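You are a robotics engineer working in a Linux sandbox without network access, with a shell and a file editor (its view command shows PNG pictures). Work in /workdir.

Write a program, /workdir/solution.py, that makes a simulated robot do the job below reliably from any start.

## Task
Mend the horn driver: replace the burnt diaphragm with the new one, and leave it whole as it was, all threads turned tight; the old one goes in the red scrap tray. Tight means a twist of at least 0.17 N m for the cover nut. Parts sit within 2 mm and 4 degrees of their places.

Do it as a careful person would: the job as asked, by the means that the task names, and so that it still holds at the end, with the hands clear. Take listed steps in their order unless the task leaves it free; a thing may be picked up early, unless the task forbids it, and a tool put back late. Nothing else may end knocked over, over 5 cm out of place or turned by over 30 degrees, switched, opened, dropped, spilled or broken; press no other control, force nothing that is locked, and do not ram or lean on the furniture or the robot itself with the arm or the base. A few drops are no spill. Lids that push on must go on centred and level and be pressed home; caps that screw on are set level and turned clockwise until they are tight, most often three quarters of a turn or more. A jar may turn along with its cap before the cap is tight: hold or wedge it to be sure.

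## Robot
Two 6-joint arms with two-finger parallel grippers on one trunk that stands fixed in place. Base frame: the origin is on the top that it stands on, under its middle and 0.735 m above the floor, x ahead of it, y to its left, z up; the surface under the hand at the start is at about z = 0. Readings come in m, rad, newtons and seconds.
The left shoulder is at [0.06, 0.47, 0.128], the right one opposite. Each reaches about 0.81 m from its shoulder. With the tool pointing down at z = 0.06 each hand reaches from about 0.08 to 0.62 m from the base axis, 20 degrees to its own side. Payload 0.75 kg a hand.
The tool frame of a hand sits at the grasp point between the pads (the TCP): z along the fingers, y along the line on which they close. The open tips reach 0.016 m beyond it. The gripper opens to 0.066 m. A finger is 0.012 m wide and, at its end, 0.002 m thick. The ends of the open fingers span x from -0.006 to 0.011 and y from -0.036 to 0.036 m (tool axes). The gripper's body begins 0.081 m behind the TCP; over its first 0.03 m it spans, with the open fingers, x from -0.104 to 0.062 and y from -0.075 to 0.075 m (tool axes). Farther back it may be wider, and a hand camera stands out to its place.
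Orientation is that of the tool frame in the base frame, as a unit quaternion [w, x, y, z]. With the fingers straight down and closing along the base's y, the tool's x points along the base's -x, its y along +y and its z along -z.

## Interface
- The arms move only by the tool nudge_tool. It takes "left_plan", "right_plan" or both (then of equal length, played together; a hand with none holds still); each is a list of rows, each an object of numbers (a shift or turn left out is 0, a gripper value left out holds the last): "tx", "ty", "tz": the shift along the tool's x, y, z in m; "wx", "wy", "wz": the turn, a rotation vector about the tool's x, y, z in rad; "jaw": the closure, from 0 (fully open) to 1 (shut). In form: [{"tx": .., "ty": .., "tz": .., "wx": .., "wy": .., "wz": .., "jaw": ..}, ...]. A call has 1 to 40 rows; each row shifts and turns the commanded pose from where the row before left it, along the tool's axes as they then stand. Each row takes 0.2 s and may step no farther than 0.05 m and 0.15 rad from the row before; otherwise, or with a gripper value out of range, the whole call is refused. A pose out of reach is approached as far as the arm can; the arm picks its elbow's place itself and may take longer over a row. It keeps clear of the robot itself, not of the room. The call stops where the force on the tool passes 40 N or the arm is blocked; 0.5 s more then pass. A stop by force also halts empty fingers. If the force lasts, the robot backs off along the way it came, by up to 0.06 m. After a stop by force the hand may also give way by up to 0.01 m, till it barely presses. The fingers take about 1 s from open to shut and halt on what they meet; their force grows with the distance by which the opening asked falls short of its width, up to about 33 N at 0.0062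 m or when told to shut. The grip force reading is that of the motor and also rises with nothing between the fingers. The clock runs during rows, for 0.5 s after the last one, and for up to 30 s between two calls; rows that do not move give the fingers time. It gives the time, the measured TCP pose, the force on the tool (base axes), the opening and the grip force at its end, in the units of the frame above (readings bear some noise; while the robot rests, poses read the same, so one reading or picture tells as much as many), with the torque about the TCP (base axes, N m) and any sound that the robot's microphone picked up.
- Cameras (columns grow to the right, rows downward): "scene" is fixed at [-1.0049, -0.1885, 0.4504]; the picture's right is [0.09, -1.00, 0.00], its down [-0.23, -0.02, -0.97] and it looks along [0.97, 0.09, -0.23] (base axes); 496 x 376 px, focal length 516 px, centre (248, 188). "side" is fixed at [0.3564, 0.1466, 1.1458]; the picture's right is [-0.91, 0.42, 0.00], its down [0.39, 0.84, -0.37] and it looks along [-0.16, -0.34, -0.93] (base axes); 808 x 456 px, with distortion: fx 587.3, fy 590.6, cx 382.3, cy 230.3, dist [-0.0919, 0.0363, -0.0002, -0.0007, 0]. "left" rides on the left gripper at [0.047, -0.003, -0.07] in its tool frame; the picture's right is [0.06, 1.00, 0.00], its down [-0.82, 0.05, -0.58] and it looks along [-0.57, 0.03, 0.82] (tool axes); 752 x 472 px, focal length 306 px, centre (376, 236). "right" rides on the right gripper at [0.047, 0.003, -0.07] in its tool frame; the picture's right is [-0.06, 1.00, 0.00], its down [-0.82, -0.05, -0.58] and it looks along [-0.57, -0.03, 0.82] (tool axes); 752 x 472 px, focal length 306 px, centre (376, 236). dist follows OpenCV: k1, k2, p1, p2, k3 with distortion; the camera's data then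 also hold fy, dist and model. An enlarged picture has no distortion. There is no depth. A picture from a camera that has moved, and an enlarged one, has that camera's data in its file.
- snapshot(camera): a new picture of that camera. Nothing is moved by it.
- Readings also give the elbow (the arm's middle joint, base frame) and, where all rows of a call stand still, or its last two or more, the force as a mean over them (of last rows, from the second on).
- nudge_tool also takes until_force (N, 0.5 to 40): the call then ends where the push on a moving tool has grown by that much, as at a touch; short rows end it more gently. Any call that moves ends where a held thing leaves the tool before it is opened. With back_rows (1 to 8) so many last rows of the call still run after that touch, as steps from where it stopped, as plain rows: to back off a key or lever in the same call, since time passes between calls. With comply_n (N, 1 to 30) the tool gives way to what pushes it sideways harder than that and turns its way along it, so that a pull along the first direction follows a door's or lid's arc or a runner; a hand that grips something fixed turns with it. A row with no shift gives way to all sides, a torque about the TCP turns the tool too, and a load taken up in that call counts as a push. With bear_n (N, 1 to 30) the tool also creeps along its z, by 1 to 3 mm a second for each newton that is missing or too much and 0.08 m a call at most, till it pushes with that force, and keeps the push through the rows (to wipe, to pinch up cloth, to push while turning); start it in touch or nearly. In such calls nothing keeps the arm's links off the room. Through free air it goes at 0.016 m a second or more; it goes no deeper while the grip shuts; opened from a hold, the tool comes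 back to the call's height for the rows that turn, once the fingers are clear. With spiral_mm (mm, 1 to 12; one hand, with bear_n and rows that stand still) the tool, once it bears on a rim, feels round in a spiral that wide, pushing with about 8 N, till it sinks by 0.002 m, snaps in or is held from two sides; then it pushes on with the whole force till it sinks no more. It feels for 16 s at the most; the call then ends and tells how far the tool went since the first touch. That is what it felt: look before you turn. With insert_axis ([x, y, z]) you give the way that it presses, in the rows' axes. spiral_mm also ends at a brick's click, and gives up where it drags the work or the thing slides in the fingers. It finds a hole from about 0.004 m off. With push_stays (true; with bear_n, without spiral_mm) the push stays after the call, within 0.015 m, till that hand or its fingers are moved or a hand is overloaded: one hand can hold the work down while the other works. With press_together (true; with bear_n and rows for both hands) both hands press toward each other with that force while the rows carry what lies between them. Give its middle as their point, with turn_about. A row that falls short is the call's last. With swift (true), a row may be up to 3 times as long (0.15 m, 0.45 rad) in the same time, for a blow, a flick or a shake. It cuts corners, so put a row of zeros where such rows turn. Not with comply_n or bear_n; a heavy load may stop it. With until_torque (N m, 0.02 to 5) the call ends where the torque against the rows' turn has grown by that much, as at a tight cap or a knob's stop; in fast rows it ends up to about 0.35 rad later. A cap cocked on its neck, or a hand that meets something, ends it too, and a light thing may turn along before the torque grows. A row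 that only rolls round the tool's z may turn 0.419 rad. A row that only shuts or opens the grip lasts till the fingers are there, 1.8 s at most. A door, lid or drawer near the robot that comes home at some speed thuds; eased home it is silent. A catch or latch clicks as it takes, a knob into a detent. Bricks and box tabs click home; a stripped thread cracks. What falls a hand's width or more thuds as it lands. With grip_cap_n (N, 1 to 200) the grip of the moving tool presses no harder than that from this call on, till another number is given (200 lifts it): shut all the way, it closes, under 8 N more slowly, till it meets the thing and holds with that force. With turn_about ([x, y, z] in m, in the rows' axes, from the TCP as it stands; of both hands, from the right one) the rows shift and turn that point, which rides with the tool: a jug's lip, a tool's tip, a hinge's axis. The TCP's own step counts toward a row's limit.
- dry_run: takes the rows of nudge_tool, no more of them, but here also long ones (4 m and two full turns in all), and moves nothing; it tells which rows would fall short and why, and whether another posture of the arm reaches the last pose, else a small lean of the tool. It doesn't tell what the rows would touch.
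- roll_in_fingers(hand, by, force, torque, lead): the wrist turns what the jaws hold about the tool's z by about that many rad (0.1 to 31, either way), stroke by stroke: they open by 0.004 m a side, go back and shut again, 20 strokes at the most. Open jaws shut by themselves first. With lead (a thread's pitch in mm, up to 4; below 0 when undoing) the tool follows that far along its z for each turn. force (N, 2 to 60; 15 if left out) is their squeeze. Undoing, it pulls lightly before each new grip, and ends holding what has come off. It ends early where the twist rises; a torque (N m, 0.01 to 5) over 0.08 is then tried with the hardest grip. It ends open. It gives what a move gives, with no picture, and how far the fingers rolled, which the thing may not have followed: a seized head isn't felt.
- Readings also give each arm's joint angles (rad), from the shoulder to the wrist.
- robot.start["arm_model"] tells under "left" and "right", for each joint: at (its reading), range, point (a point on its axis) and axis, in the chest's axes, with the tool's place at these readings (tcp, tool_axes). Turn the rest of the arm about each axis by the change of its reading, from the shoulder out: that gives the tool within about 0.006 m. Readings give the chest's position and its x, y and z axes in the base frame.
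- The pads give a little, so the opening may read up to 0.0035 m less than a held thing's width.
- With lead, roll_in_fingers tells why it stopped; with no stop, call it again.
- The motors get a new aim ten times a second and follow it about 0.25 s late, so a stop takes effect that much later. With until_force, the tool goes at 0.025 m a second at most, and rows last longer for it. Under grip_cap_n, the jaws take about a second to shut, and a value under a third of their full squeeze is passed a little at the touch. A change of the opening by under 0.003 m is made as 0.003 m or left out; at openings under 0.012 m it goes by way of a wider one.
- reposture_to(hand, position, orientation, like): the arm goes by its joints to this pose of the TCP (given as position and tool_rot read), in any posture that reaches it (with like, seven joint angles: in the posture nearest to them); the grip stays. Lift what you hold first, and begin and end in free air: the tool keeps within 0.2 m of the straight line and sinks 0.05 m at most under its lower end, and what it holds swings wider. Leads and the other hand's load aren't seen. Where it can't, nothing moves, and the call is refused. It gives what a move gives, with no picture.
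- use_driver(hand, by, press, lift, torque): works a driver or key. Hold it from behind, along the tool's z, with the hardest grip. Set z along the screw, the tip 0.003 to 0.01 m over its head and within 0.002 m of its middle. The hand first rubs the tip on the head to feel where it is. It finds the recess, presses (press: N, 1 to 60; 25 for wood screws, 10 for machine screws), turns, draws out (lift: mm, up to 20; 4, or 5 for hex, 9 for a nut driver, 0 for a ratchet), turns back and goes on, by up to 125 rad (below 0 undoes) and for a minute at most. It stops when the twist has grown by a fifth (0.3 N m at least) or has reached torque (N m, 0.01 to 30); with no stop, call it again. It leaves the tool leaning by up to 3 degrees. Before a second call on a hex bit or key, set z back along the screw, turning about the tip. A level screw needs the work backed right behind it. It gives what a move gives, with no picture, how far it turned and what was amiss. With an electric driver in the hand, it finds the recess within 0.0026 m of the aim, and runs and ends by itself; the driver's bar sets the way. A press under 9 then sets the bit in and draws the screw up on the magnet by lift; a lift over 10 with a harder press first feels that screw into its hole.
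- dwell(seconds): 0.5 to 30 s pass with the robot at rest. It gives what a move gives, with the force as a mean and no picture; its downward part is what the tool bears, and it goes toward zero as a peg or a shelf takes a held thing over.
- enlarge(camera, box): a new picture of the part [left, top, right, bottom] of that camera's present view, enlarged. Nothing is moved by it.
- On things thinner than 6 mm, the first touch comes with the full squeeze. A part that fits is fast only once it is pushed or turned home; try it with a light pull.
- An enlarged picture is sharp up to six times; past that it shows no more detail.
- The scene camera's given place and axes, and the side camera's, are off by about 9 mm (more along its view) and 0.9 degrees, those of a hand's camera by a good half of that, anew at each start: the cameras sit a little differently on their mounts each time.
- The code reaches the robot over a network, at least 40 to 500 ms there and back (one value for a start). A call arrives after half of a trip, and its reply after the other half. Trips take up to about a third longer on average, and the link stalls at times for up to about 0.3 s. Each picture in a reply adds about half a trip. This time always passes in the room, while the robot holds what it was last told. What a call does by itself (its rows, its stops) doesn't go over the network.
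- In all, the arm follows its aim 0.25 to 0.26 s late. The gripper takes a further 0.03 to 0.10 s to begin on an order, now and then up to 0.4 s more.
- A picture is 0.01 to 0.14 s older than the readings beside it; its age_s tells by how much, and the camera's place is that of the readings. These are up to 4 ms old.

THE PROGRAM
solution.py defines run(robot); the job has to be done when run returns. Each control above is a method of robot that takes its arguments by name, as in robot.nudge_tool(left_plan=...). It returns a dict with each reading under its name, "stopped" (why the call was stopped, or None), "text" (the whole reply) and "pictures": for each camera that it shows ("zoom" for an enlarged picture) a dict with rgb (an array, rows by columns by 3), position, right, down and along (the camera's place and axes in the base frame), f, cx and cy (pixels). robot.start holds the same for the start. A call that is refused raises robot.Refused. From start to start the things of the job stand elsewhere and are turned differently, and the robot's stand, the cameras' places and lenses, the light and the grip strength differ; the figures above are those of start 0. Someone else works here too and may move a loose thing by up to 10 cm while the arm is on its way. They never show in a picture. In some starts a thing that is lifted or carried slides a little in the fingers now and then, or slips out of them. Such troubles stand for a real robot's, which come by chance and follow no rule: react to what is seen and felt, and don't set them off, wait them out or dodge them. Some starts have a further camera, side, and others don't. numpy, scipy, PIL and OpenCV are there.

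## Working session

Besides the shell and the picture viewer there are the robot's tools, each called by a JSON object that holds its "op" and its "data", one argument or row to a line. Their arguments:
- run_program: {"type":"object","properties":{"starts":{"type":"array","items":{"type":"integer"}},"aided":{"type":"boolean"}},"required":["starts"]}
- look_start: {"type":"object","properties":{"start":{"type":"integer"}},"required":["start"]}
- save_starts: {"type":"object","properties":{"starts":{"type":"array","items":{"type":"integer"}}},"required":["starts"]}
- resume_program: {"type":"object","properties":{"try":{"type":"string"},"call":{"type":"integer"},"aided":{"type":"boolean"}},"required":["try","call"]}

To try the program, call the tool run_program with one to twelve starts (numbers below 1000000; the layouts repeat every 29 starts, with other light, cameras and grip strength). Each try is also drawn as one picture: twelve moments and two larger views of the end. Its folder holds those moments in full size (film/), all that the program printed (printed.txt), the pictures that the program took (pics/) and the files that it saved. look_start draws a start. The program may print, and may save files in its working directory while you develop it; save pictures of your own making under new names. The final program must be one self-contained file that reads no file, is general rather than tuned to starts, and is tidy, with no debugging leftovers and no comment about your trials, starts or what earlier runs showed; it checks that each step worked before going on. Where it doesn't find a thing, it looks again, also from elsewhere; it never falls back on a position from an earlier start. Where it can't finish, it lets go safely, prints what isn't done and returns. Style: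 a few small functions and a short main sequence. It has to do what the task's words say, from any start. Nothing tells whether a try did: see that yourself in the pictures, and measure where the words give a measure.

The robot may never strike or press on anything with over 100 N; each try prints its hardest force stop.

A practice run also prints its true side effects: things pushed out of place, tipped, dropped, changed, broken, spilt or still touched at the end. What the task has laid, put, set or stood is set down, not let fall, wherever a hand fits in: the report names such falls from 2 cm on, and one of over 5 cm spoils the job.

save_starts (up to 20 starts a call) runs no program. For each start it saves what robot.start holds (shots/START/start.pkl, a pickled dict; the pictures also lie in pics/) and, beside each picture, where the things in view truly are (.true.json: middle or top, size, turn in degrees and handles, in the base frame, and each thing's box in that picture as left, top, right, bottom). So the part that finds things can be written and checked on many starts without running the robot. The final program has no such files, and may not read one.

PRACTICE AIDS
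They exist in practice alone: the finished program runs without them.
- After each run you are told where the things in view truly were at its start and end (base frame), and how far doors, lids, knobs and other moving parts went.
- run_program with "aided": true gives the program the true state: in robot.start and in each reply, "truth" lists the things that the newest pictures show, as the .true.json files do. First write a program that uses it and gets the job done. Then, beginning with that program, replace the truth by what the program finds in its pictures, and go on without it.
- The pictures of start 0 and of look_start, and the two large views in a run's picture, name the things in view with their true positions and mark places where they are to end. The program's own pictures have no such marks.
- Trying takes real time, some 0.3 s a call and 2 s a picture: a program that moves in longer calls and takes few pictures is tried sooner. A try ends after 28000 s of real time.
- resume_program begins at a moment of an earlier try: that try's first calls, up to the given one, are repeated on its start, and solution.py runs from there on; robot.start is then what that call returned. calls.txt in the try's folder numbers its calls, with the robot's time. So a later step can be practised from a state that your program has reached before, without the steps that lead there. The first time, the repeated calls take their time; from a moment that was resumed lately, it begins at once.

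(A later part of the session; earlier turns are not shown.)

```bash
cd /workdir && cat src/d_job.py; cat src/z_dev.py; cat src/t8.py; cat src/t13.py; cat mk.sh
```

```text
# ---------------------------------------------------------------- taking and setting down

LEANS = np.array([-46, -25, -12, 0, 12, 25, 37]) * DEG     # about the fingers' closing line, as far as the table allows


def opening(part):
    return min(part.width + 12 * MM, OPEN)


def grip_pose(part, yaw, back=0, lean=0):
    """The fingers at the part's waist, their ends clear of what it lies on; or so far back from there."""
    waist = carried(part.place, (0, 0, part.waist * (1 + min(part.place[2, 2], 0) / 2)))
    tool = hand_down(waist, yaw) @ pose(turn=(0, lean, 0)) @ pose((0, 0, -PINCH))
    room = carried(tool, hand_hull(0)[:4])[:, 2].min() - part.corners(part.place)[:, 2].min()
    return raised(tool, max(2.5 * MM - room, 0)) @ pose((0, 0, -back))


def grip_way(bench, part):
    """Yaw and lean of a hand that closes across the part's axis; it leans for room, or if the part is upside down."""
    axis = part.place[:3, 2]
    if abs(axis[2]) < 0.85:
        yaws = bearing(axis) + np.array([0, np.pi])
    else:
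        yaws = yaw_of(part.place) + np.arange(0, 360, 180 if part.sits else part.period or 15) * DEG

    def tools_of(way):
        return [grip_pose(part, way[0], back, way[1]) for back in (0, 40 * MM)]

    def toll(way):
        return 0.04 * max(tools_of(way)[0][:3, 2] @ axis - 0.8, 0) + 0.001 * abs(way[1])
    return bench.roomiest(product(yaws, [0] if part.sits else LEANS), tools_of, opening(part), part, toll)


def search(bench, part):
    hand = bench.hand
    hand.go(plumb(hand.pose, max(hand.pose[2, 3], 0.15)), 8 * MM)
    hand.jaws(OPEN)
    bench.find(part, [bench.overlook()])


def reach_for(bench, part):
    """Put the open fingers around the part, sighting it on the way down and finding it anew if it has gone."""
    hand = bench.hand
    for _ in range(5):
        hand.jaws(opening(part))
        yaw, lean = grip_way(bench, part)
        bench.travel(grip_pose(part, yaw, 40 * MM, lean))
        for back, reach in ((18 * MM, 20), (0, 5), (0, 4)):
            if not bench.sees(part, bench.look(), reach):
                break
            hand.go(grip_pose(part, yaw, back, lean), 3 * MM if back else 0.8 * MM, pace=6 * MM)
        else:
            return
        search(bench, part)
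    raise Trouble(f"the {part.name} cannot be reached")


def grip(bench, part):
    hand = bench.hand
    hand.jaws(0)
    if abs(hand.gap - part.width) > 4 * MM:
        raise Mishap(f"the {part.name} is not between the fingers")
    bench.held, bench.grasp = part, inv(hand.pose) @ part.place


def note_seat(part):
    """Keep where a seated part is seen, so that the camera's bias cancels when it is put back."""
    if part.sits:
        part.seat[:3, 3] += (part.place - part.seat)[:3, 3].clip(-0.8 * MM, 0.8 * MM)


def take(bench, part):
    reach_for(bench, part)
    note_seat(part)
    grip(bench, part)
    bench.hand.rise(20 * MM, pace=4 * MM)
    sight_load(bench)


def holding(bench, place, height=0):
    """The hand's pose that holds its part so high over this place."""
    return raised(place, height) @ inv(bench.grasp)


def facing(bench, spot, yaw):
    """The held part standing level on this spot, turned as it is when the hand has this yaw."""
    return yawed(spot, yaw - yaw_of(inv(bench.grasp)))


def release(bench, gap):
    bench.held.place, bench.held = bench.load, None
    bench.hand.jaws(gap)


def settled(grasp):
    """The grasp once the part has swung between the pads so far that the hand can lean enough to stand it level."""
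    skew = np.arctan2(grasp[0, 2], -grasp[2, 2])
    return swung(grasp, skew - skew.clip(LEANS[0], LEANS[-1]))


def landing(bench, spot, yaw):
    """The hand's poses where its part touches down, and where that has rolled over its edge to stand on the spot."""
    part, upright = bench.held, inv(settled(bench.grasp))
    end = yawed(spot, yaw - yaw_of(upright)) @ upright
    load = end @ bench.grasp
    way = (part.radius * np.tan(tilt(load) / 2) + part.waist) * load[:2, 2]
    return pose((*way, spot[2] - part.corners(load)[:, 2].min())) @ end, end


def set_down(bench, spot, yaw):
    """Stand the held part on this spot, and see that it stays."""
    hand, part = bench.hand, bench.held
    bench.travel(raised(landing(bench, spot, yaw)[0], 30 * MM))
    bench.look()
    start, end = landing(bench, spot, yaw)
    hand.go(raised(start, 8 * MM), pace=8 * MM)
    hand.press(12 if bench.askew else 4, (end - start)[:3, 3] * (1, 1, 0))
    if bench.askew:
        bench.grasp = settled(bench.grasp)
        bench.look()
    release(bench, opening(part))
    hand.back_off(40 * MM)
    if not (bench.sees(part, bench.look(), 10) and tilt(part.place) < 12 * DEG):
        raise Mishap(f"the {part.name} did not stay as it was put")


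def park(bench):
    yaws = yaw_of(bench.hand.pose) + np.arange(8 if bench.askew else 1) * 45 * DEG
    options = [(spot, yaw, toll) for spot, toll in bench.free_spots(bench.held) for yaw in yaws]
    best = bench.roomiest(options, lambda option: landing(bench, *option[:2]), opening(bench.held), toll=itemgetter(2))
    set_down(bench, *best[:2])


def scrap(bench):
    tray = bench.tray
    for _ in range(4):
        yaw = bench.roomiest(yaw_of(tray.place) + np.array([0.5, -0.5]) * np.pi,
                             lambda yaw: landing(bench, tray.place[:3, 3] + (0, 0, 4 * MM), yaw), OPEN)
        bench.travel(raised(landing(bench, tray.place[:3, 3], yaw)[1], 70 * MM))
        view = bench.look()
        if bench.sees(tray, view, 15):
            return set_down(bench, tray.place[:3, 3] + (0, 0, 4 * MM), yaw)
        bench.find(tray, [view])
    raise Trouble("the scrap tray cannot be reached")


def sight_load(bench):
    bench.look()
    if bench.askew:
        raise Mishap(f"the {bench.held.name} sits askew in the fingers")


def sink(bench, place, lead_in):
    """Lower the held part in short steps, centring it by sight before each; tell whether it got down."""
    hand, heights = bench.hand, [np.inf, np.inf]
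    for _ in range(24):
        sight_load(bench)
        beside, above = offset(bench.load, place)
        print('      sink', fmt(step_between(place, bench.load)), hand.reply['right_ft_force'], hand.lag * 1e3)
        if above < 0.8 * MM:
            return beside < 1.5 * MM
        if beside < 0.7 * MM or not lead_in < above < lead_in + 6 * MM:
            if heights[-2] - above < 1 * MM:
                break
            heights.append(above)
            above = max(above - 4 * MM, -1 * MM)
        hand.check(hand.shift(hand.eased(raised(place, above), bench.load), pace=2 * MM))
    return False


def lower_onto(bench, place, lead_in):
    """Bring the held part down onto its place on the driver; lift it again if it lands beside."""
    hand = bench.hand
    for _ in range(4):
        bench.travel(holding(bench, place, lead_in + 16 * MM))
        sight_load(bench)
        way_up = hand.eased(raised(hand.pose, lead_in + 7 * MM))
        hand.go(moved(holding(bench, place), way_up), pace=3 * MM)
        if sink(bench, place, lead_in):
            return
    raise Mishap(f"the {bench.held.name} does not go onto its seat")


def install(bench, lead_in):
    """Seat the held part on the driver, let go and see that it sits."""
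    part, spot = bench.held, bench.held.seat[:3, 3]
    yaws = yaw_of(holding(bench, part.seat) if part.period else part.seat) + np.array([0, np.pi])
    yaw = bench.roomiest(yaws, lambda yaw: landing(bench, spot, yaw)[1:], bench.hand.gap,
                         toll=lambda yaw: 1e-4 * (yaw - yaws[0]))
    lower_onto(bench, facing(bench, spot, yaw), lead_in)
    release(bench, opening(part))
    bench.hand.rise(25 * MM, pace=6 * MM)
    if not (bench.sees(part, bench.look(), 6) and part.sits):
        raise Mishap(f"the {part.name} does not sit on its seat")


# ---------------------------------------------------------------- the nuts

PITCH, THREAD = 1 * MM, 6 * MM                            # a nut rises so far in a turn, and until it is free
SWING, NUT_GAP = 30 * DEG, 33 * MM                        # the fingers' room beside the cover
TWIST = 0.26                                              # N m beyond the wrist's friction, well over the 0.17 asked


def stroke(way):
    """Rows that turn a nut by a sixth of a turn, clockwise for way 1, and bring the open fingers back."""
    turn = [{"wz": way * SWING / 1.5, "tz": way * PITCH / 18}] * 3
    return [{"jaw": 1}, *turn, {}, {"jaw": 1 - NUT_GAP / OPEN}] + [{"wz": -way * SWING / 1.5}] * 3


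def nut_yaw(bench, nut):
    """The middle of the hand's swing at this nut: camera outward, unless the wrist would run out."""
    yaws = yaw_of(nut.seat) + np.array([0, np.pi])
    return min(yaws, key=lambda yaw: max(abs(bench.hand.wrist(hand_down(nut.seat[:3, 3], yaw))) + SWING, 2.8))


def gauge(bench, nut):
    """How high the nut stands over its seat."""
    for reach in (4, 8):
        if bench.sees(nut, bench.look(), reach) and offset(nut.place, nut.seat)[0] < 3 * MM:
            return offset(nut.place, nut.seat)[1]
    raise Mishap(f"the {nut.name} is not on its stud")


def straddle(bench, nut, swing):
    goal = grip_pose(nut, nut_yaw(bench, nut) + swing)
    if not bench.hand.near(goal, 1.5 * MM, 3 * DEG):
        bench.hand.go(goal, 0.8 * MM, pace=6 * MM)


def spin(bench, nut, way, count):
    """Turn the nut by so many strokes, and give its height then."""
    straddle(bench, nut, way * SWING)
    bench.hand.check(bench.hand.play(stroke(way) * count))
    return gauge(bench, nut)


def unscrew(bench, nut):
    """Undo the nut by a good turn more than it takes to rise off its thread, and lift it from the stud."""
    hand, yaw = bench.hand, nut_yaw(bench, nut) + SWING
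    hand.jaws(NUT_GAP)
    bench.travel(grip_pose(nut, yaw, 50 * MM))
    for height in (16 * MM, 0):
        bench.look()
        hand.go(grip_pose(nut, yaw, height), 3 * MM if height else 1.5 * MM, pace=6 * MM)
    gauge(bench, nut)
    note_seat(nut)
    if not any(spin(bench, nut, -1, 4) > THREAD - 0.6 * PITCH for _ in range(14)):
        raise Trouble(f"the {nut.name} does not come undone")
    for _ in range(2):
        spin(bench, nut, -1, 4)
    straddle(bench, nut, -SWING)
    grip(bench, nut)
    hand.play([{"wz": -SWING / 1.5}] * 3, touching=True)
    hand.check(hand.shift(hand.eased(raised(hand.pose, 8 * MM)), pace=2 * MM))
    hand.rise(12 * MM, pace=4 * MM)
    bench.look()


def screw_on(bench):
    """Set the held nut on its stud, run it nearly down and tighten it."""
    hand, nut = bench.hand, bench.held
    lower_onto(bench, facing(bench, nut.seat[:3, 3] + (0, 0, THREAD), nut_yaw(bench, nut) + SWING), 2 * MM)
    hand.play([{"wz": SWING / 1.5}] * 3, touching=True)
    release(bench, NUT_GAP)
    height = gauge(bench, nut)
    for _ in range(14):
        count = min(4, int(6 * (height / PITCH - 0.5)))
        if count < 1:
            return tighten(bench, nut)
        height = spin(bench, nut, 1, count)
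    raise Trouble(f"the {nut.name} does not run down")


def twist_after(hand, turn):
    hand.play([{"wz": turn}], touching=True)
    return hand.twist


def tighten(bench, nut):
    """Turn on by feel, in smaller steps once the nut bites, until it holds against the full twist."""
    hand, end = bench.hand, nut_yaw(bench, nut) - SWING
    for _ in range(12):
        straddle(bench, nut, SWING + 4 * DEG)
        friction = np.mean([twist_after(hand, 1.5 * DEG) for _ in range(5)][1:])
        hand.jaws(0)
        felt = [0, 0]
        while np.mean(felt[-2:]) < TWIST and wrap(yaw_of(hand.pose) - end) > 4 * DEG and len(felt) < 40:
            felt.append(twist_after(hand, (2 if felt[-1] > 0.07 else 7) * DEG) - friction)
        print('felt', round(friction, 3), np.array(felt))
        hand.jaws(NUT_GAP)
        if abs(gauge(bench, nut)) < 0.7 * MM and np.mean(felt[-2:]) >= TWIST:
            return hand.rise(40 * MM, pace=8 * MM)
    raise Trouble(f"the {nut.name} does not get tight")


# ---------------------------------------------------------------- the job

def fetch(bench, part):
    on_stud = part in bench.nuts and offset(part.place, part.seat)[0] < 3 * MM
    (unscrew if on_stud else take)(bench, part)


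def recover(bench, part):
    """Set down a part that sits badly in the fingers, or find one that has left them."""
    if bench.held and bench.hand.gap > 3 * MM:
        return park(bench)
    bench.held = None
    bench.hand.jaws(opening(part))
    if not bench.sees(part, bench.look(), 15):
        search(bench, part)


def move(bench, part, deliver):
    """Fetch a part and deliver it; if it slips on the way, take it up again."""
    for attempt in range(12):
        try:
            if attempt:
                recover(bench, part)
            fetch(bench, part)
            return deliver(bench)
        except Mishap as mishap:
            print(mishap)
    raise Trouble(f"every try with the {part.name} went wrong")


def withdraw(bench):
    """Set down what is still held and take the hand clear."""
    hand = bench.hand
    with suppress(Trouble):
        if bench.held:
            park(bench)
    if bench.held:
        hand.toward(raised(hand.pose, -hand.pose[2, 3]), pace=10 * MM, until_force=10)
        release(bench, opening(bench.held))
    hand.toward(plumb(hand.pose, max(hand.pose[2, 3], 0.22)))


def steps(bench):
    moves = [(f"take off the {nut.name}", nut, park) for nut in bench.nuts]
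    moves += [("take off the cover", bench.cover, park),
              ("scrap the burnt diaphragm", bench.old, scrap),
              ("fit the new diaphragm", bench.new, partial(install, lead_in=7 * MM)),
              ("put the cover on", bench.cover, partial(install, lead_in=14 * MM))]
    moves += [(f"tighten the {nut.name}", nut, screw_on) for nut in bench.nuts]
    return [("find the parts", bench.survey), *[(name, partial(move, bench, *how)) for name, *how in moves]]


def run(robot):
    bench = Bench(Hand(robot))
    todo = steps(bench)
    try:
        while todo:
            todo[0][1]()
            todo.pop(0)
        print("The driver is mended.")
    except (Trouble, robot.Refused) as trouble:
        print(f"Gave up, because {trouble}. Not done: {', '.join(name for name, _ in todo)}.")
    withdraw(bench)


# ---- development only
import pickle, time, sys, traceback
np.set_printoptions(precision=2, suppress=True, linewidth=170)
class Spy:
    def __init__(s, robot):
        s.robot, s.start, s.Refused, s.log, s.base, s.views, s.fits = robot, robot.start, robot.Refused, [('start', {}, robot.start)], 0, [], []
    def __getattr__(s, name):
        def call(**kw):
            r = getattr(s.robot, name)(**kw)
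            if name == 'dry_run' and 'every row' not in r['text'] and not QUIET: print('    dry_run', r['text'][28:110].replace('\n', ' '))
            s.log.append((name, kw, {k: v for k, v in r.items() if k != 'pictures'}))
            if name == 'nudge_tool' and (r['stopped'] or extra(r)): print('  !', s.n, r['stopped'], extra(r), r['right_ft_force'], r['right_finger_gap'])
            return r
        return call
    @property
    def n(s): return s.base + len(s.log) - 1
    def save(s):
        pickle.dump([(a, b, {k: v for k, v in r.items() if k != 'pictures'}) for a, b, r in s.log], open('log.pkl', 'wb'))
        s.pack(0); pickle.dump(s.views, open('views.pkl', 'wb'))
    def pack(s, keep):
        for i, v in enumerate(s.views[:len(s.views) - keep]):
            if isinstance(v, dict): continue
            d = {k: x for k, x in v.__dict__.items() if k not in ('slopes', 'grain', 'rgb', 'masked')}
            d['png'] = cv2.imencode('.png', v.rgb)[1]; d['mask'] = cv2.imencode('.png', v.masked)[1]; s.views[i] = d
_look = Hand.look
def _spy_look(self, *a, **k):
    v = _look(self, *a, **k); r = self.robot
    v.k, v.truth, v.gap, v.mount, v.camera0, v.fits = r.n, r.log[-1][2].get('truth'), self.gap, self.mount, v.camera, []; r.views.append(v); r.pack(2); return v
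Hand.look = _spy_look
def mname(m):
    for n in ('COVER', 'NUT', 'DIAPHRAGM', 'TRAY', 'DRIVER'):
        if m.edges.shape == globals()[n].edges.shape and np.allclose(m.edges, globals()[n].edges): return n
    return 'BODY' if m.edges.shape == BODY.edges.shape else 'other'
QUIET = False
_locate = View.locate
def _spy_locate(self, model, guess, flat, *a, **k):
    m, f = _locate(self, model, guess, flat, *a, **k); who = sys._getframe(1).f_code.co_name
    if hasattr(self, 'fits') and who != 'examine': self.fits.append((mname(model), inv(self.camera) @ f, m, who))
    if not QUIET and who != 'examine' and (who != 'sight_driver' or 0.3 < m < 0.65) and (who != 'check_grasp' or flat < 5 or m > 0.5): print('   ', getattr(self, 'k', ''), who, mname(model), flat, round(m, 2), fmt(step_between(guess, f)), 'at', f[:3, 3]*1e3)
    return m, f
View.locate = _spy_locate
def fmt(step): return f"{step[:3]*1e3} mm {step[3:]/DEG} deg"
_sightings = Bench.sightings
def _spy_sightings(self, part, view, depth):
    for m, f in _sightings(self, part, view, depth):
        if not QUIET and m > 0.4: print('    sighting', getattr(view, 'k', ''), part.name, round(float(m), 2), 'tilt', round(tilt(f) / DEG), (part.middle(f) * 1e3).round().astype(int).tolist())
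        if hasattr(view, 'fits') and m > 0.4: view.fits.append((mname(part.model), inv(view.camera) @ f, m, 'sightings'))
        yield m, f
Bench.sightings = _spy_sightings
def state(hand, tag='', ref=None):
    r = hand.reply
    print(hand.robot.n, tag, 't', r['time_s'], fmt(step_between(ref, hand.pose)) if ref is not None else hand.pose[:3,3]*1e3, 'yaw', round(yaw_of(hand.pose)/DEG), 'lean', round(180 - tilt(hand.pose)/DEG), 'F', r['right_ft_force'], 'gap', r['right_finger_gap'])
def extra(r): return [l for l in r['text'].split('\n') if not l.startswith(("left", "right", "chest", "time_s", "stops so far", "stopped in"))] or ''
def truth(robot, name):
    for n, kw, r in robot.log[::-1]:
        if r.get('truth'): return [(t.get('centre'), t['yaw'], t.get('tilt'), t.get('foot_top_z')) for t in r['truth'] if t['name'] == name]
def trace(owner, name):
    get, put = (owner.get, owner.__setitem__) if isinstance(owner, dict) else (partial(getattr, owner), partial(setattr, owner))
    f = get(name)
    def g(*a, **k):
        hand = a[0] if isinstance(a[0], Hand) else a[0].hand
        try: out = f(*a, **k)
        except Exception as e:
            state(hand, f'{name} RAISED {e!r}'); raise
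        state(hand, name + ' ' + ' '.join(x.name for x in a if isinstance(x, Part)) + ('' if out is None or isinstance(out, (np.ndarray, View)) else f' -> {round(out*1e3, 2) if isinstance(out, float) else out}')); return out
    put(name, g)
def keep(bench, tag):
    hand = bench.hand; robot = hand.robot; print('CHECKPOINT', tag, robot.n)
    data = lambda o: {k: v for k, v in o.__dict__.items() if isinstance(v, (np.ndarray, dict, float, int, tuple, type(None)))}
    start = {k: v for k, v in robot.start.items()}
    h = data(hand); h['reply'] = {k: v for k, v in hand.reply.items() if k != 'pictures'}
    pickle.dump(dict(hand=h, start=start, n=robot.n, bench=data(bench), parts={p.name: {k: v for k, v in data(p).items() if k not in ('model', 'paint', 'period', 'width', 'waist', 'core')} for p in [bench.driver] + bench.parts}), open(f'ck_{tag}.pkl', 'wb'))
def restore(robot, run, tag):
    s = pickle.load(open(f'/workdir/runs/{run}/ck_{tag}.pkl', 'rb'))
    robot.start, robot.base = s['start'], s['n']
    hand = Hand(robot); hand.__dict__.update(s['hand']); bench = Bench(hand); bench.__dict__.update(s['bench'])
    for p in [bench.driver] + bench.parts: p.__dict__.update(s['parts'][p.name])
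    bench.new.seat = bench.old.seat
    return bench
def run(robot):
    spy = Spy(robot); out = sys.stdout; sys.stdout = open('trace.txt', 'w')
    try: main(spy)
    except Exception: traceback.print_exc(file=sys.stdout)
    finally:
        spy.save(); sys.stdout.close(); sys.stdout = out
        L = open('trace.txt').read().split('\n')
        print('\n'.join([l[:150] for l in L if 'RAISED' in l or l.startswith(('  !', 'the '))][:0] + [l[:150] for l in L if l.startswith('=====')][-1:] + L[-2:]))
T0 = time.time()
RESUME = None
def main(robot):
    for n in ('find_driver', 'square_up', 'find', 'travel'): trace(Bench, n)
    for n in ('reach_for', 'grip', 'set_down', 'lower_onto', 'install', 'gauge', 'unscrew', 'tighten', 'release', 'recover'): trace(globals(), n)
    bench = restore(robot, RESUME[0], RESUME[1]) if RESUME else Bench(Hand(robot))
    try:
        for k, (name, step) in enumerate(steps(bench)):
            if RESUME and k <= RESUME[1]: continue
            print('=====', k, name, 'real', round(time.time() - T0), 'cpu', round(time.process_time())); step(); keep(bench, k)
    except Exception: traceback.print_exc(file=sys.stdout); withdraw(bench); print('FAILED', name); return
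    withdraw(bench); print('ALL DONE')
T0 = time.time()
NAMES = {'cover': 'back cover', 'first nut': 'cover nut', 'second nut': 'cover nut'}
def true_of(hand, part):
    T = hand.robot.snapshot(camera='right').get('truth') or []
    return [(t['centre'], t['tilt']) for t in T if t['name'] == NAMES.get(part.name, part.name) and 'centre' in t]
DROPS = 0; BENCH = None; RNG = None
_shift = Hand.shift
def _drop_shift(self, step, pace=25 * MM, **options):
    global DROPS
    if DROPS and BENCH.held and not BENCH.askew and sys._getframe(1).f_code.co_name == 'travel' and norm(step[:2]) > 40 * MM:
        DROPS -= 1; share = RNG.uniform(0.05, 1); count = max(int(np.ceil(max(norm(step[:3]) / pace, norm(step[3:]) / 0.14) * share)), 2)
        rows = list(self.rows([step * share / count] * count)); rows[-1]['jaw'] = 1 - min((BENCH.held.width + 5 * MM) / OPEN, 1)
        self.play(rows + [{}, {}]); self.jaws(0)
        print('DROP', BENCH.held.name, self.robot.n, 't', self.reply['time_s'], 'share', round(share, 2), self.pose[:3, 3] * 1e3)
        raise Mishap('dropped')
    return _shift(self, step, pace, **options)
Hand.shift = _drop_shift
def main(robot):
    global DROPS, BENCH, RNG
    RNG = np.random.default_rng(int(abs(robot.start['right_position'][0] * 1e4 + robot.start['right_position'][1] * 1e5)))
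    for n in ('find', 'travel'): trace(Bench, n)
    for n in ('reach_for', 'grip', 'set_down', 'recover', 'unscrew', 'install', 'lower_onto'): trace(globals(), n)
    bench = BENCH = Bench(Hand(robot)); todo = steps(bench); out = []
    parts = [None, *bench.nuts, bench.cover, bench.old, bench.new, bench.cover]
    for k, part in enumerate(parts):
        print('=====', k, todo[k][0], 'real', round(time.time() - T0), 'cpu', round(time.process_time())); DROPS = int(k > 0); t = bench.hand.reply['time_s']
        try: todo[k][1](); ok = 'ok'
        except Exception: traceback.print_exc(file=sys.stdout); ok = 'FAIL'; DROPS = 0; withdraw(bench)
        keep(bench, k)
        if part: print('RESULT', k, part.name, ok, round(bench.hand.reply['time_s'] - t), 's', (part.place[:3, 3] * 1e3).round(), round(tilt(part.place) / DEG), true_of(bench.hand, part)); out.append(ok)
        if ok != 'ok' and k > 2: break
    withdraw(bench); print('===== end', 'real', round(time.time() - T0), 'cpu', round(time.process_time())); print(out)
#!/bin/bash
cd /workdir/src; cat a_core.py b_hand.py $(ls [c-y]_*.py 2>/dev/null) z_dev.py $1 > ../solution.py; python3 -c "import ast;ast.parse(open('../solution.py').read())"
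python3 /tmp/names.py ../solution.py
```

```bash
cd /workdir && ls runs | tail -15; cat /tmp/tr.sh; cat /tmp/mv.py; cat off.py; cat ed.py; grep -h RESULT runs/027*/trace.txt | grep FAIL | cut -c1-170
```

```text
026_start216
026_start217
026_start218
027_start220
027_start221
027_start222
027_start223
027_start224
027_start225
027_start226
027_start227
027_start228
027_start229
027_start230
027_start231
#!/bin/bash
# run step nlines
awk "/^===== $2 /{f=1} /^===== $(($2+1)) /{f=0} f" runs/$1/trace.txt | awk '/^DROP/{g=1} g' | grep -vE "dry_run|^  File|^    [a-z~^ ]+[^0-9]*$|sight_driver" | awk '!/sighting/ || /0\.[6-9][0-9]* tilt| 1.0 tilt/' | sed -E 's/ +/ /g' | cut -c1-140 | head -${3:-40}
exec(open('off.py').read()); QUIET=True
cols=int(sys.argv[1]); ims=[]; cache={}
for a in sys.argv[2:]:
    run,ks=a.split(':'); V=cache.setdefault(run,None) or views(run); cache[run]=V
    for k in ks.split(','): ims.append(draw(V[min(V,key=lambda x:abs(x-int(k)))],gamma=0.8))
sheet(ims,cols,min(1,2.0/cols))
import sys,pickle,glob
src=''.join(open(f).read() for f in ['src/a_core.py','src/b_hand.py']+sorted(glob.glob('src/[c-s]_*.py'))+['src/z_dev.py'])
exec(src)
def views(run):
    out={}
    for d in pickle.load(open(f'runs/{run}/views.pkl','rb')):
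        v=View.__new__(View); v.__dict__.update(d); v.rgb=cv2.imdecode(d['png'],1); v.masked=cv2.imdecode(d['mask'],0); out[v.k]=v
    g=out[min(out)].balance()
    for v in out.values(): v.gains=g
    return out
def log(run): return pickle.load(open(f'runs/{run}/log.pkl','rb'))
class Fake: pass
def bench_of(run,tag): return restore(Fake(),run,tag)
def draw(v,items=None,gamma=1,scale=1):
    im=(255*(v.rgb[...,::-1]/255.)**gamma).astype(np.uint8)
    if scale!=1: im=cv2.resize(im,None,fx=scale,fy=scale,interpolation=cv2.INTER_CUBIC)
    txt=''
    if items is None:
        items=[(globals()[n],v.camera@f) for n,f,m,w in v.fits if n!='other']; txt=' '.join(f'{n[:3]}{m:.2f}' for n,f,m,w in v.fits)
    for k,it in enumerate(items):
        u=v.outline(*it)[1] if isinstance(it,tuple) else v.pixels(it)
        for a in np.round((u+.5)*scale-.5).astype(int): cv2.circle(im,tuple(map(int,a)),1,[(0,255,0),(0,0,255),(255,255,0),(255,0,255),(0,255,255)][k%5],-1)
    cv2.putText(im,f'{v.k} {txt}',(5,20),0,.7,(0,255,255),2)
    return im
def sheet(ims,cols=2,scale=1,name='v/a.png'):
    ims=[cv2.resize(i,None,fx=scale,fy=scale,interpolation=cv2.INTER_AREA) for i in ims]
    h=max(i.shape[0] for i in ims); w=max(i.shape[1] for i in ims); o=np.zeros((h*-(-len(ims)//cols),w*cols,3),np.uint8)
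    for k,i in enumerate(ims): o[k//cols*h:k//cols*h+i.shape[0],k%cols*w:k%cols*w+i.shape[1]]=i
    cv2.imwrite(name,o)
def ground_pic(b,scale=3):
    g=b.ground(); im=cv2.applyColorMap((np.sqrt(g/0.4).clip(0,1)*255).astype(np.uint8),cv2.COLORMAP_JET)
    im=im[10:170,90:239]
    return cv2.resize(np.ascontiguousarray(im[::-1]),None,fx=scale,fy=scale,interpolation=cv2.INTER_NEAREST)
Hand.close_up=lambda s,v,p: v
class Ed:
    def __init__(s,f): s.f=f; s.s=open(f).read()
    def sub(s,a,b):
        assert a in s.s,a; s.s=s.s.replace(a,b); s.w()
    def between(s,a,b,new):
        i=s.s.index(a); j=s.s.index(b,i) if b else len(s.s); s.s=s.s[:i]+new+s.s[j:]; s.w()
    def w(s): open(s.f,'w').write(s.s)
A,B,C,D,Z=[Ed('/workdir/src/'+n) for n in ('a_core.py','b_hand.py','c_bench.py','d_job.py','z_dev.py')]
RESULT 2 second nut FAIL 246 s [ 263. -143.   73.] 177 [([0.079, -0.132, 0.007], 0), ([0.266, -0.146, 0.067], 180)]
RESULT 1 first nut FAIL 459 s [  35. -166.  -22.] 1 [([0.094, -0.103, 0.007], 180), ([0.247, -0.176, 0.072], 0)]
RESULT 5 new diaphragm FAIL 166 s [303. 168.   2.] 1 [([0.306, 0.166, 0.011], 0)]
RESULT 1 first nut FAIL 339 s [25. 76.  2.] 179 [([0.032, 0.066, 0.007], 180), ([0.176, -0.105, 0.072], 0)]
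RESULT 4 burnt diaphragm FAIL 128 s [ 210. -140.   22.] 178 [([0.213, -0.155, 0.011], 179)]
RESULT 1 first nut FAIL 276 s [153. -87.   0.] 14 [([0.147, -0.077, 0.007], 0), ([0.247, -0.176, 0.072], 0)]
RESULT 2 second nut FAIL 320 s [ 197. -278.   -3.] 15 [([0.147, -0.077, 0.007], 0), ([0.199, -0.269, 0.007], 0)]
RESULT 5 new diaphragm FAIL 146 s [167.  65.  27.] 93 [([0.17, 0.069, 0.025], 94)]
RESULT 1 first nut FAIL 240 s [-19. -68.  -0.] 0 [([-0.017, -0.073, 0.007], 0), ([0.176, -0.105, 0.072], 0)]
RESULT 2 second nut FAIL 204 s [192. -72.  73.] 178 [([-0.017, -0.073, 0.007], 0), ([0.195, -0.074, 0.067], 180)]
RESULT 2 second nut FAIL 292 s [ 231. -172.   -3.] 13 [([0.108, -0.209, 0.007], 0), ([0.229, -0.171, 0.007], 0)]
RESULT 2 second nut FAIL 297 s [ 245. -103.   -3.] 12 [([-0.045, -0.147, 0.007], 0), ([0.251, -0.106, 0.007], 0)]
RESULT 1 first nut FAIL 743 s [259. -10.   1.] 2 [([0.261, -0.007, 0.012], 90), ([0.247, -0.176, 0.072], 0)]
RESULT 2 second nut FAIL 376 s [ 320. -151.   12.] 90 [([0.148, -0.025, 0.007], 0), ([0.317, -0.155, 0.012], 90)]
RESULT 6 cover FAIL 452 s [ -77. -179.   -0.] 0 [([-1.156, -0.013, -0.722], 0)]
```

```bash
cd /workdir && bash /tmp/tr.sh 027_start224 1 22; echo; bash /tmp/tr.sh 027_start228 2 16; echo; bash /tmp/tr.sh 027_start229 1 50
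```

```text
DROP first nut 78 t 210.1 share 0.46 [ 142.86 -117.7 127.67]
78 travel RAISED Mishap('dropped') t 210.1 [ 142.86 -117.7 127.67] yaw -16 lean 2 F [1.6, 6.7, -0.2] gap 0.0
78 set_down RAISED Mishap('dropped') t 210.1 [ 142.86 -117.7 127.67] yaw -16 lean 2 F [1.6, 6.7, -0.2] gap 0.0
dropped
 80 sees NUT 15 0.24 [17.57 8.78 -5.15] mm [0.25 0.1 9.09] deg at [ 205.95 -112.66 68.44]
 sighting 83 first nut 0.95 tilt 16 [153, -85, 4]
84 find first nut t 214.7 [ 143.79 -115.87 153.71] yaw -17 lean 1 F [0.4, 1.3, -1.7] gap 0.0661
84 recover first nut t 214.7 [ 143.79 -115.87 153.71] yaw -17 lean 1 F [0.4, 1.3, -1.7] gap 0.0661
90 travel t 232.9 [153.09 -84.47 57.71] yaw -57 lean 0 F [-0.1, -0.1, 2.7] gap 0.0361
 91 sees NUT 20 0.45 [ 1.45 -0.93 2.1 ] mm [-2.45 0.05 -0.77] deg at [155.98 -86.09 -0.46]
 sighting 94 first nut 0.88 tilt 14 [150, -86, 7]
95 find first nut t 236.2 [154.38 -81.73 151.21] yaw -57 lean 0 F [0.9, 3.0, -1.9] gap 0.0661
100 travel t 250.5 [151.08 -85.83 59.61] yaw -57 lean 1 F [-0.5, -2.3, -0.1] gap 0.0361
 101 sees NUT 20 0.5 [ 3.27 -1.84 -2.03] mm [-0.92 -0.67 -0.01] deg at [153.78 -89.91 -1.76]
 sighting 104 first nut 0.91 tilt 15 [150, -86, 6]
105 find first nut t 253.9 [152.04 -82.37 151.08] yaw -58 lean 0 F [1.0, 2.6, -2.4] gap 0.0661
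110 travel t 267.9 [150.74 -85.07 59.98] yaw -56 lean 1 F [-1.2, -3.3, 0.0] gap 0.0361
 111 sees NUT 20 0.45 [ 3.24 -1.17 -1.02] mm [-0.54 -0.39 0. ] deg at [153.93 -89.06 -0.88]
 sighting 114 first nut 0.95 tilt 14 [151, -86, 6]
115 find first nut t 271.3 [152.12 -82.6 150.29] yaw -56 lean 0 F [-0.1, 0.7, -2.1] gap 0.0661
120 travel t 285.6 [150.92 -85.4 58.99] yaw -57 lean 1 F [-1.6, -4.2, 0.5] gap 0.0361
 121 sees NUT 20 0.47 [ 2.71 -0.57 -0.48] mm [0.06 0.87 0.09] deg at [155.43 -87.58 -0.7 ]

DROP second nut 291 t 662.7 share 0.13 [ 187.46 -102.62 132.06]
291 travel RAISED Mishap('dropped') t 662.7 [ 187.46 -102.62 132.06] yaw 164 lean 1 F [-0.8, -0.8, -0.6] gap 0.0
291 set_down RAISED Mishap('dropped') t 662.7 [ 187.46 -102.62 132.06] yaw 164 lean 1 F [-0.8, -0.8, -0.6] gap 0.0
dropped
 293 sees NUT 15 0.3 [ 2.36 -0.85 -8.38] mm [-1.08 0.99 2.92] deg at [ 175.17 -104.56 64.01]
308 travel t 693.0 [ 255.31 -121.2 181.97] yaw 164 lean 1 F [-3.3, -5.7, -2.0] gap 0.066
 sighting 309 second nut 1.0 tilt 15 [245, -103, 3]
311 find second nut t 693.0 [ 255.29 -121.84 180.17] yaw 164 lean 1 F [-3.3, -5.7, -2.0] gap 0.066
311 recover second nut t 693.0 [ 255.29 -121.84 180.17] yaw 164 lean 1 F [-3.3, -5.7, -2.0] gap 0.066
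316 travel t 710.1 [ 245.09 -100.54 56.37] yaw 152 lean 1 F [1.2, 1.0, 2.0] gap 0.036
 317 sees NUT 20 0.73 [ 1.35 -0.25 0.11] mm [ 0.77 0.54 -0.05] deg at [ 245.46 -102.01 -3.05]
 319 sees NUT 5 0.51 [-1.13 0.31 -1.06] mm [0.07 0.21 0.1 ] deg at [ 244.34 -101.7 -4.12]
 sighting 322 second nut 1.0 tilt 12 [246, -104, 4]
323 find second nut t 715.2 [ 247.36 -102.05 147.48] yaw 153 lean 0 F [1.1, 2.1, -3.3] gap 0.066
328 travel t 729.6 [ 247.36 -102.45 57.78] yaw 152 lean 1 F [-0.4, -1.6, 1.0] gap 0.036
 329 sees NUT 20 0.66 [ 0.21 1.05 -0.63] mm [-0.07 0.62 0.05] deg at [ 245.55 -101.64 -3.26]

DROP first nut 79 t 206.8 share 0.5 [165.9 -62.58 135.52]
79 travel RAISED Mishap('dropped') t 206.8 [165.9 -62.58 135.52] yaw -15 lean 2 F [-1.4, -5.4, -1.2] gap 0.0
79 set_down RAISED Mishap('dropped') t 206.8 [165.9 -62.58 135.52] yaw -15 lean 2 F [-1.4, -5.4, -1.2] gap 0.0
dropped
 81 sees NUT 15 0.57 [ 8.96 4.49 -4.99] mm [ 0.04 -0.04 11.76] deg at [ 190.55 -106.39 67.43]
 sighting 84 first nut 0.76 tilt 175 [176, -38, 7]
85 find first nut t 210.8 [168.08 -60.95 153.31] yaw -15 lean 0 F [-1.0, -3.9, -0.6] gap 0.066
85 recover first nut t 210.8 [168.08 -60.95 153.31] yaw -15 lean 0 F [-1.0, -3.9, -0.6] gap 0.066
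95 travel t 231.9 [154.68 -8.25 47.61] yaw -55 lean 46 F [1.2, 15.5, -2.1] gap 0.036
 96 sees NUT 20 0.83 [-0.65 -1.77 -2.65] mm [-2.63 5.85 8. ] deg at [174.3 -40.02 10.61]
 98 sees NUT 5 0.88 [0.65 0.38 0.43] mm [-0.04 0.75 -9.19] deg at [174.94 -39.63 11.04]
 101 sees NUT 4 0.83 [ 0.91 -0.4 -0.44] mm [ 0.27 -0.03 0.05] deg at [175.85 -40.04 10.61]
101 reach_for first nut t 237.1 [170.78 -33.05 17.11] yaw -54 lean 45 F [0.1, 10.9, -4.0] gap 0.036
102 grip first nut t 238.5 [170.78 -32.95 17.51] yaw -54 lean 45 F [1.2, 9.7, -0.1] gap 0.0221
 104 check_grasp NUT 4 0.9 [ 0.55 -0.68 0.4 ] mm [ 0.47 -0.89 0.8 ] deg at [176.38 -41.73 31.51]
the first nut sits askew in the fingers
110 travel t 256.8 [251.18 -1.95 54.71] yaw 171 lean 37 F [0.0, 1.4, 2.4] gap 0.0221
 111 check_grasp NUT 4 0.91 [-0.05 -0.08 0.39] mm [-2.05 -0.68 -0.12] deg at [256.3 -2.62 44.75]
 115 check_grasp NUT 4 0.32 [-0.8 2.54 -1.95] mm [-0.2 -0.13 0.19] deg at [256.4 5.71 9.07]
 115 check_grasp NUT 10 0.6 [ 3.76 3.34 -1.64] mm [ 0.72 4.55 -0.84] deg at [258.84 6.89 8.96]
 115 check_grasp NUT 10 0.77 [ 0.05 0.11 -0.04] mm [-1.1 10.56 -0.26] deg at [254.84 3.7 10.71]
 115 check_grasp NUT 10 0.56 [ 1.06 -0.09 -1.49] mm [-1.36 -2.5 -0.65] deg at [255.59 3.53 9.46]
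 115 check_grasp NUT 10 0.55 [ 0.55 0.25 13.43] mm [-2.57 -7.53 1.02] deg at [257.66 3.27 27.16]
 115 check_grasp NUT 10 0.77 [ 0.53 0.05 -0.58] mm [-4.55 -8.88 -0.87] deg at [254.84 3.69 10.63]
 115 check_grasp NUT 10 0.55 [ 1.45 4.7 13.41] mm [-2.71 3.8 -0.22] deg at [258.3 7.75 27.35]
 118 sees NUT 10 0.5 [-2.16 -3.92 -2.41] mm [-2.81 0.82 -0.17] deg at [256.68 2.97 6.54]
118 set_down RAISED Mishap('the first nut did not stay as it was put') t 270.9 [236.28 2.45 13.91] yaw 171 lean 38 F [6.2, 2.4, 5.3] gap 0.0
118 recover RAISED Mishap('the first nut did not stay as it was put') t 270.9 [236.28 2.45 13.91] yaw 171 lean 38 F [6.2, 2.4, 5.3] gap 0.03
the first nut did not stay as it was put
 120 sees NUT 15 0.48 [-2.52 -4.07 -1.99] mm [-2.77 1.34 0.45] deg at [256.32 2.82 6.96]
 sighting 124 first nut 0.69 tilt 87 [264, 7, 18]
135 travel t 302.8 [161.9 16.26 178.23] yaw -9 lean 0 F [1.1, 13.2, 2.9] gap 0.066
 sighting 136 first nut 0.86 tilt 91 [260, 6, 13]
138 find first nut t 302.8 [162.04 17.61 179.78] yaw -10 lean 0 F [1.1, 13.2, 2.9] gap 0.066
138 recover first nut t 302.8 [162.04 17.61 179.78] yaw -10 lean 0 F [1.1, 13.2, 2.9] gap 0.066
144 travel t 318.9 [226.24 9.71 44.68] yaw -7 lean 46 F [-0.3, 0.0, 1.5] gap 0.036
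 145 sees NUT 20 0.6 [-0.17 -4.67 -1.99] mm [-3.08 -0. -1.57] deg at [253.39 2.49 10.64]
 sighting 149 first nut 0.89 tilt 90 [261, 7, 16]
154 find first nut t 323.6 [222.46 11.4 151.22] yaw -6 lean 1 F [-0.5, -1.5, 2.0] gap 0.066
159 travel t 343.0 [226.56 10.9 50.62] yaw -6 lean 46 F [-0.1, 2.1, 1.7] gap 0.036
 160 sees NUT 20 0.7 [-2.56 -5.15 -5.51] mm [-2.92 0.35 -0.8 ] deg at [252.35 2.18 10.13]
 162 sees NUT 5 0.62 [ 0.65 0.66 -0.18] mm [-0.17 0.06 -1.12] deg at [253. 2.84 9.95]
 167 sees NUT 4 0.57 [0.46 0.44 0.11] mm [ 0.15 2.04 -0.81] deg at [253.46 3.28 10.06]
 sighting 171 first nut 0.65 tilt 81 [262, 5, 12]
182 travel t 379.2 [180.83 8.54 180.9 ] yaw -6 lean 1 F [2.5, 8.5, 0.6] gap 0.066
 sighting 183 first nut 0.84 tilt 91 [260, 6, 11]
187 find first nut t 379.2 [182.46 9.27 182. ] yaw -6 lean 1 F [2.5, 8.5, 0.6] gap 0.066
193 travel t 401.3 [226.26 9.37 47.4 ] yaw -6 lean 46 F [-0.4, 1.7, 2.2] gap 0.036
 194 sees NUT 20 0.6 [ 0.22 -4.9 0.75] mm [-4.85 -0.05 -1.3 ] deg at [253.5 1.54 11.72]
210 travel t 430.5 [153.08 18.81 180.55] yaw -6 lean 0 F [1.7, 11.7, 2.2] gap 0.066
```

```bash
cd /workdir && bash /tmp/tr.sh 027_start230 2 34; grep -E "grip (burnt|new|cover|first|second)" runs/024*/trace.txt runs/027*/trace.txt | sed -E 's/.*grip (\w+ ?\w*) t.*gap/\1/' | sort | awk '{k=$1; v=$NF*1000; a[k]=a[k]" "v} END{for(k in a) print k, a[k]}' | cut -c1-900
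```

```text
DROP second nut 166 t 411.8 share 0.14 [ 244.77 -185.97 132.15]
166 travel RAISED Mishap('dropped') t 411.8 [ 244.77 -185.97 132.15] yaw 163 lean 1 F [3.0, 4.9, 1.0] gap 0.0
166 set_down RAISED Mishap('dropped') t 411.8 [ 244.77 -185.97 132.15] yaw 163 lean 1 F [3.0, 4.9, 1.0] gap 0.0
dropped
 168 sees NUT 15 0.35 [ 3.72 -2.86 -3.49] mm [-0.66 -0.3 3.07] deg at [ 247.34 -178.73 68.93]
182 travel t 439.6 [ 310.32 -208.84 181.44] yaw 162 lean 1 F [-3.6, -3.5, -3.1] gap 0.066
 sighting 183 second nut 0.76 tilt 90 [312, -163, 12]
187 find second nut t 439.6 [ 310.1 -208.97 180.85] yaw 162 lean 1 F [-3.6, -3.5, -3.1] gap 0.066
187 recover second nut t 439.6 [ 310.1 -208.97 180.85] yaw 162 lean 1 F [-3.6, -3.5, -3.1] gap 0.066
193 travel t 462.0 [ 301.5 -177.57 58.35] yaw 63 lean 25 F [3.9, 4.4, -1.7] gap 0.036
 194 sees NUT 20 0.68 [ 4.78 -0.85 0.38] mm [-0.43 -0.95 -0.93] deg at [ 313.87 -169.31 12. ]
 196 sees NUT 5 0.63 [-0.19 0.29 -0.61] mm [ 0.04 -0.21 -0.14] deg at [ 313.68 -169.01 11.4 ]
 201 sees NUT 4 0.62 [0.15 0.61 0.07] mm [-0.1 -0.39 -0.02] deg at [ 313.83 -168.41 11.46]
 ! 203 stopped in row 2 (right hand): the force on the tool passed its limit at 40 N (the readings are from after the stop); the commanded p
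203 reach_for RAISED Mishap('the hand met something') t 471.5 [ 317.6 -166.57 23.35] yaw 62 lean 26 F [-2.9, -2.2, 2.9] gap 0.0361
the hand met something
 205 sees NUT 15 0.61 [-0.04 -0.15 0.14] mm [ 0.06 -0.26 -0.16] deg at [ 313.78 -168.55 11.61]
205 recover second nut t 472.3 [ 317.6 -166.47 23.35] yaw 62 lean 26 F [-2.5, -1.5, 0.6] gap 0.0361
209 travel t 475.7 [ 308.3 -179.17 57.15] yaw 61 lean 25 F [2.9, 3.9, -2.0] gap 0.036
 210 sees NUT 20 0.67 [ 0.4 -0.3 0.44] mm [-0.09 -0.16 -0.15] deg at [ 314.18 -168.85 12.05]
 212 sees NUT 5 0.64 [-0.4 -0.18 -0.59] mm [ 0.08 0.22 -0.08] deg at [ 313.79 -169.03 11.46]
 ! 215 stopped in row 2 (right hand): the force on the tool passed its limit at 46 N (the readings are from after the stop); the commanded p
215 reach_for RAISED Mishap('the hand met something') t 481.7 [ 316.1 -167.27 24.05] yaw 61 lean 25 F [-2.0, -2.1, 0.9] gap 0.0361
the hand met something
 217 sees NUT 15 0.68 [0.03 0.49 0.35] mm [-0.09 -0.06 0.17] deg at [ 313.82 -168.53 11.81]
217 recover second nut t 482.5 [ 316.1 -167.27 24.15] yaw 61 lean 25 F [-1.8, -2.3, -0.4] gap 0.0361
221 travel t 485.9 [ 308. -179.87 56.85] yaw 61 lean 25 F [3.8, 4.0, -2.5] gap 0.036
 222 sees NUT 20 0.68 [ 0.34 -0.16 0. ] mm [-0.3 -0.19 -0.38] deg at [ 314.16 -168.69 11.82]
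 224 sees NUT 5 0.57 [-0.06 -0.1 -0.38] mm [0.09 0. 0.34] deg at [ 314.1 -168.8 11.44]
 sighting 227 second nut 0.79 tilt 90 [314, -159, 13]
232 find second nut t 491.1 [ 311.03 -174.22 157.64] yaw 60 lean 2 F [-3.3, -4.5, -1.6] gap 0.066
236 travel t 511.4 [ 304.23 -180.12 62.54] yaw 62 lean 25 F [2.9, 2.9, 0.1] gap 0.036
 237 sees NUT 20 0.91 [ 4.81 -1.52 0.3 ] mm [-0.08 -0.3 -1.09] deg at [ 321.97 -154.48 13.28]
 239 sees NUT 5 0.92 [-0.24 0.3 -0.94] mm [-0.06 -0.03 0.01] deg at [ 321.73 -154.18 12.34]
first  22 22 22.1 22.1 22.1 22.1 22.1 22.1 22.1 22.1 22.1 22.1 22.2 22.2 22.2 22.2 22.2 22.2 22.2 22.2 22.3 22.3 22.4 22.4 22.4 22.4 22.4 22.4 22.4 22.5 22.5 22.8 23.1 23.2 23.4 23.5 23.5 23.5 23.5 23.6 23.7 23.7 23.7 23.8 23.8 23.8 23.8 23.8 23.8 23.8 23.8 23.8 23.8 25.2
new  47.5 47.5 47.5 47.5 47.5 47.6 47.6 47.6 47.6 47.6 47.6 47.6 47.6 47.6 47.7 47.7 47.7 47.8 47.8 47.8 47.8 47.8 47.8 47.8 47.8 47.8 47.8 47.9 47.9 47.9 47.9 47.9 47.9 48 48 48.3 48.3
second  22 22 22.1 22.1 22.1 22.1 22.1 22.1 22.1 22.1 22.1 22.1 22.2 22.2 22.2 22.2 22.2 22.3 22.3 22.3 22.3 22.4 22.4 22.4 22.5 22.8 23.1 23.4 23.5 23.5 23.6 23.6 23.6 23.7 23.7 23.7 23.7 23.8 23.8 23.8 23.8 23.8 23.8 23.9 24
cover  56.5 56.9 56.9 56.9 56.9 56.9 56.9 57 57 57 57 57 57 57 57 57 57 57 57 57 57 57 57 57 57 57 57 57 57 57 57 57 57 57 57 57 57 57 57 57 57.1 57.1 57.1 57.1 57.1 57.1 57.1 57.1 57.1 57.1 57.1 57.1 57.1 57.1 57.1 57.1 57.1 57.1 57.1 57.1 57.1 57.1 57.1 57.1 57.1 57.1 57.1 57.1 57.1 57.1 57.1 57.1 57.1 57.1 57.2 57.2 57.2 57.2 57.2 57.3 57.3 57.3 57.4 57.5 57.5 57.8
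burnt  47.6 47.6 47.7 47.7 47.7 47.8 47.8 47.8 47.8 47.8 47.8 47.8 47.8 47.8 47.9 47.9 47.9 47.9 47.9 47.9 47.9 47.9 47.9 47.9 47.9 47.9 47.9 47.9 47.9 48 48 48 48 48 48 48 48 48 48.1 48.1 48.3 50.7 51.3
```

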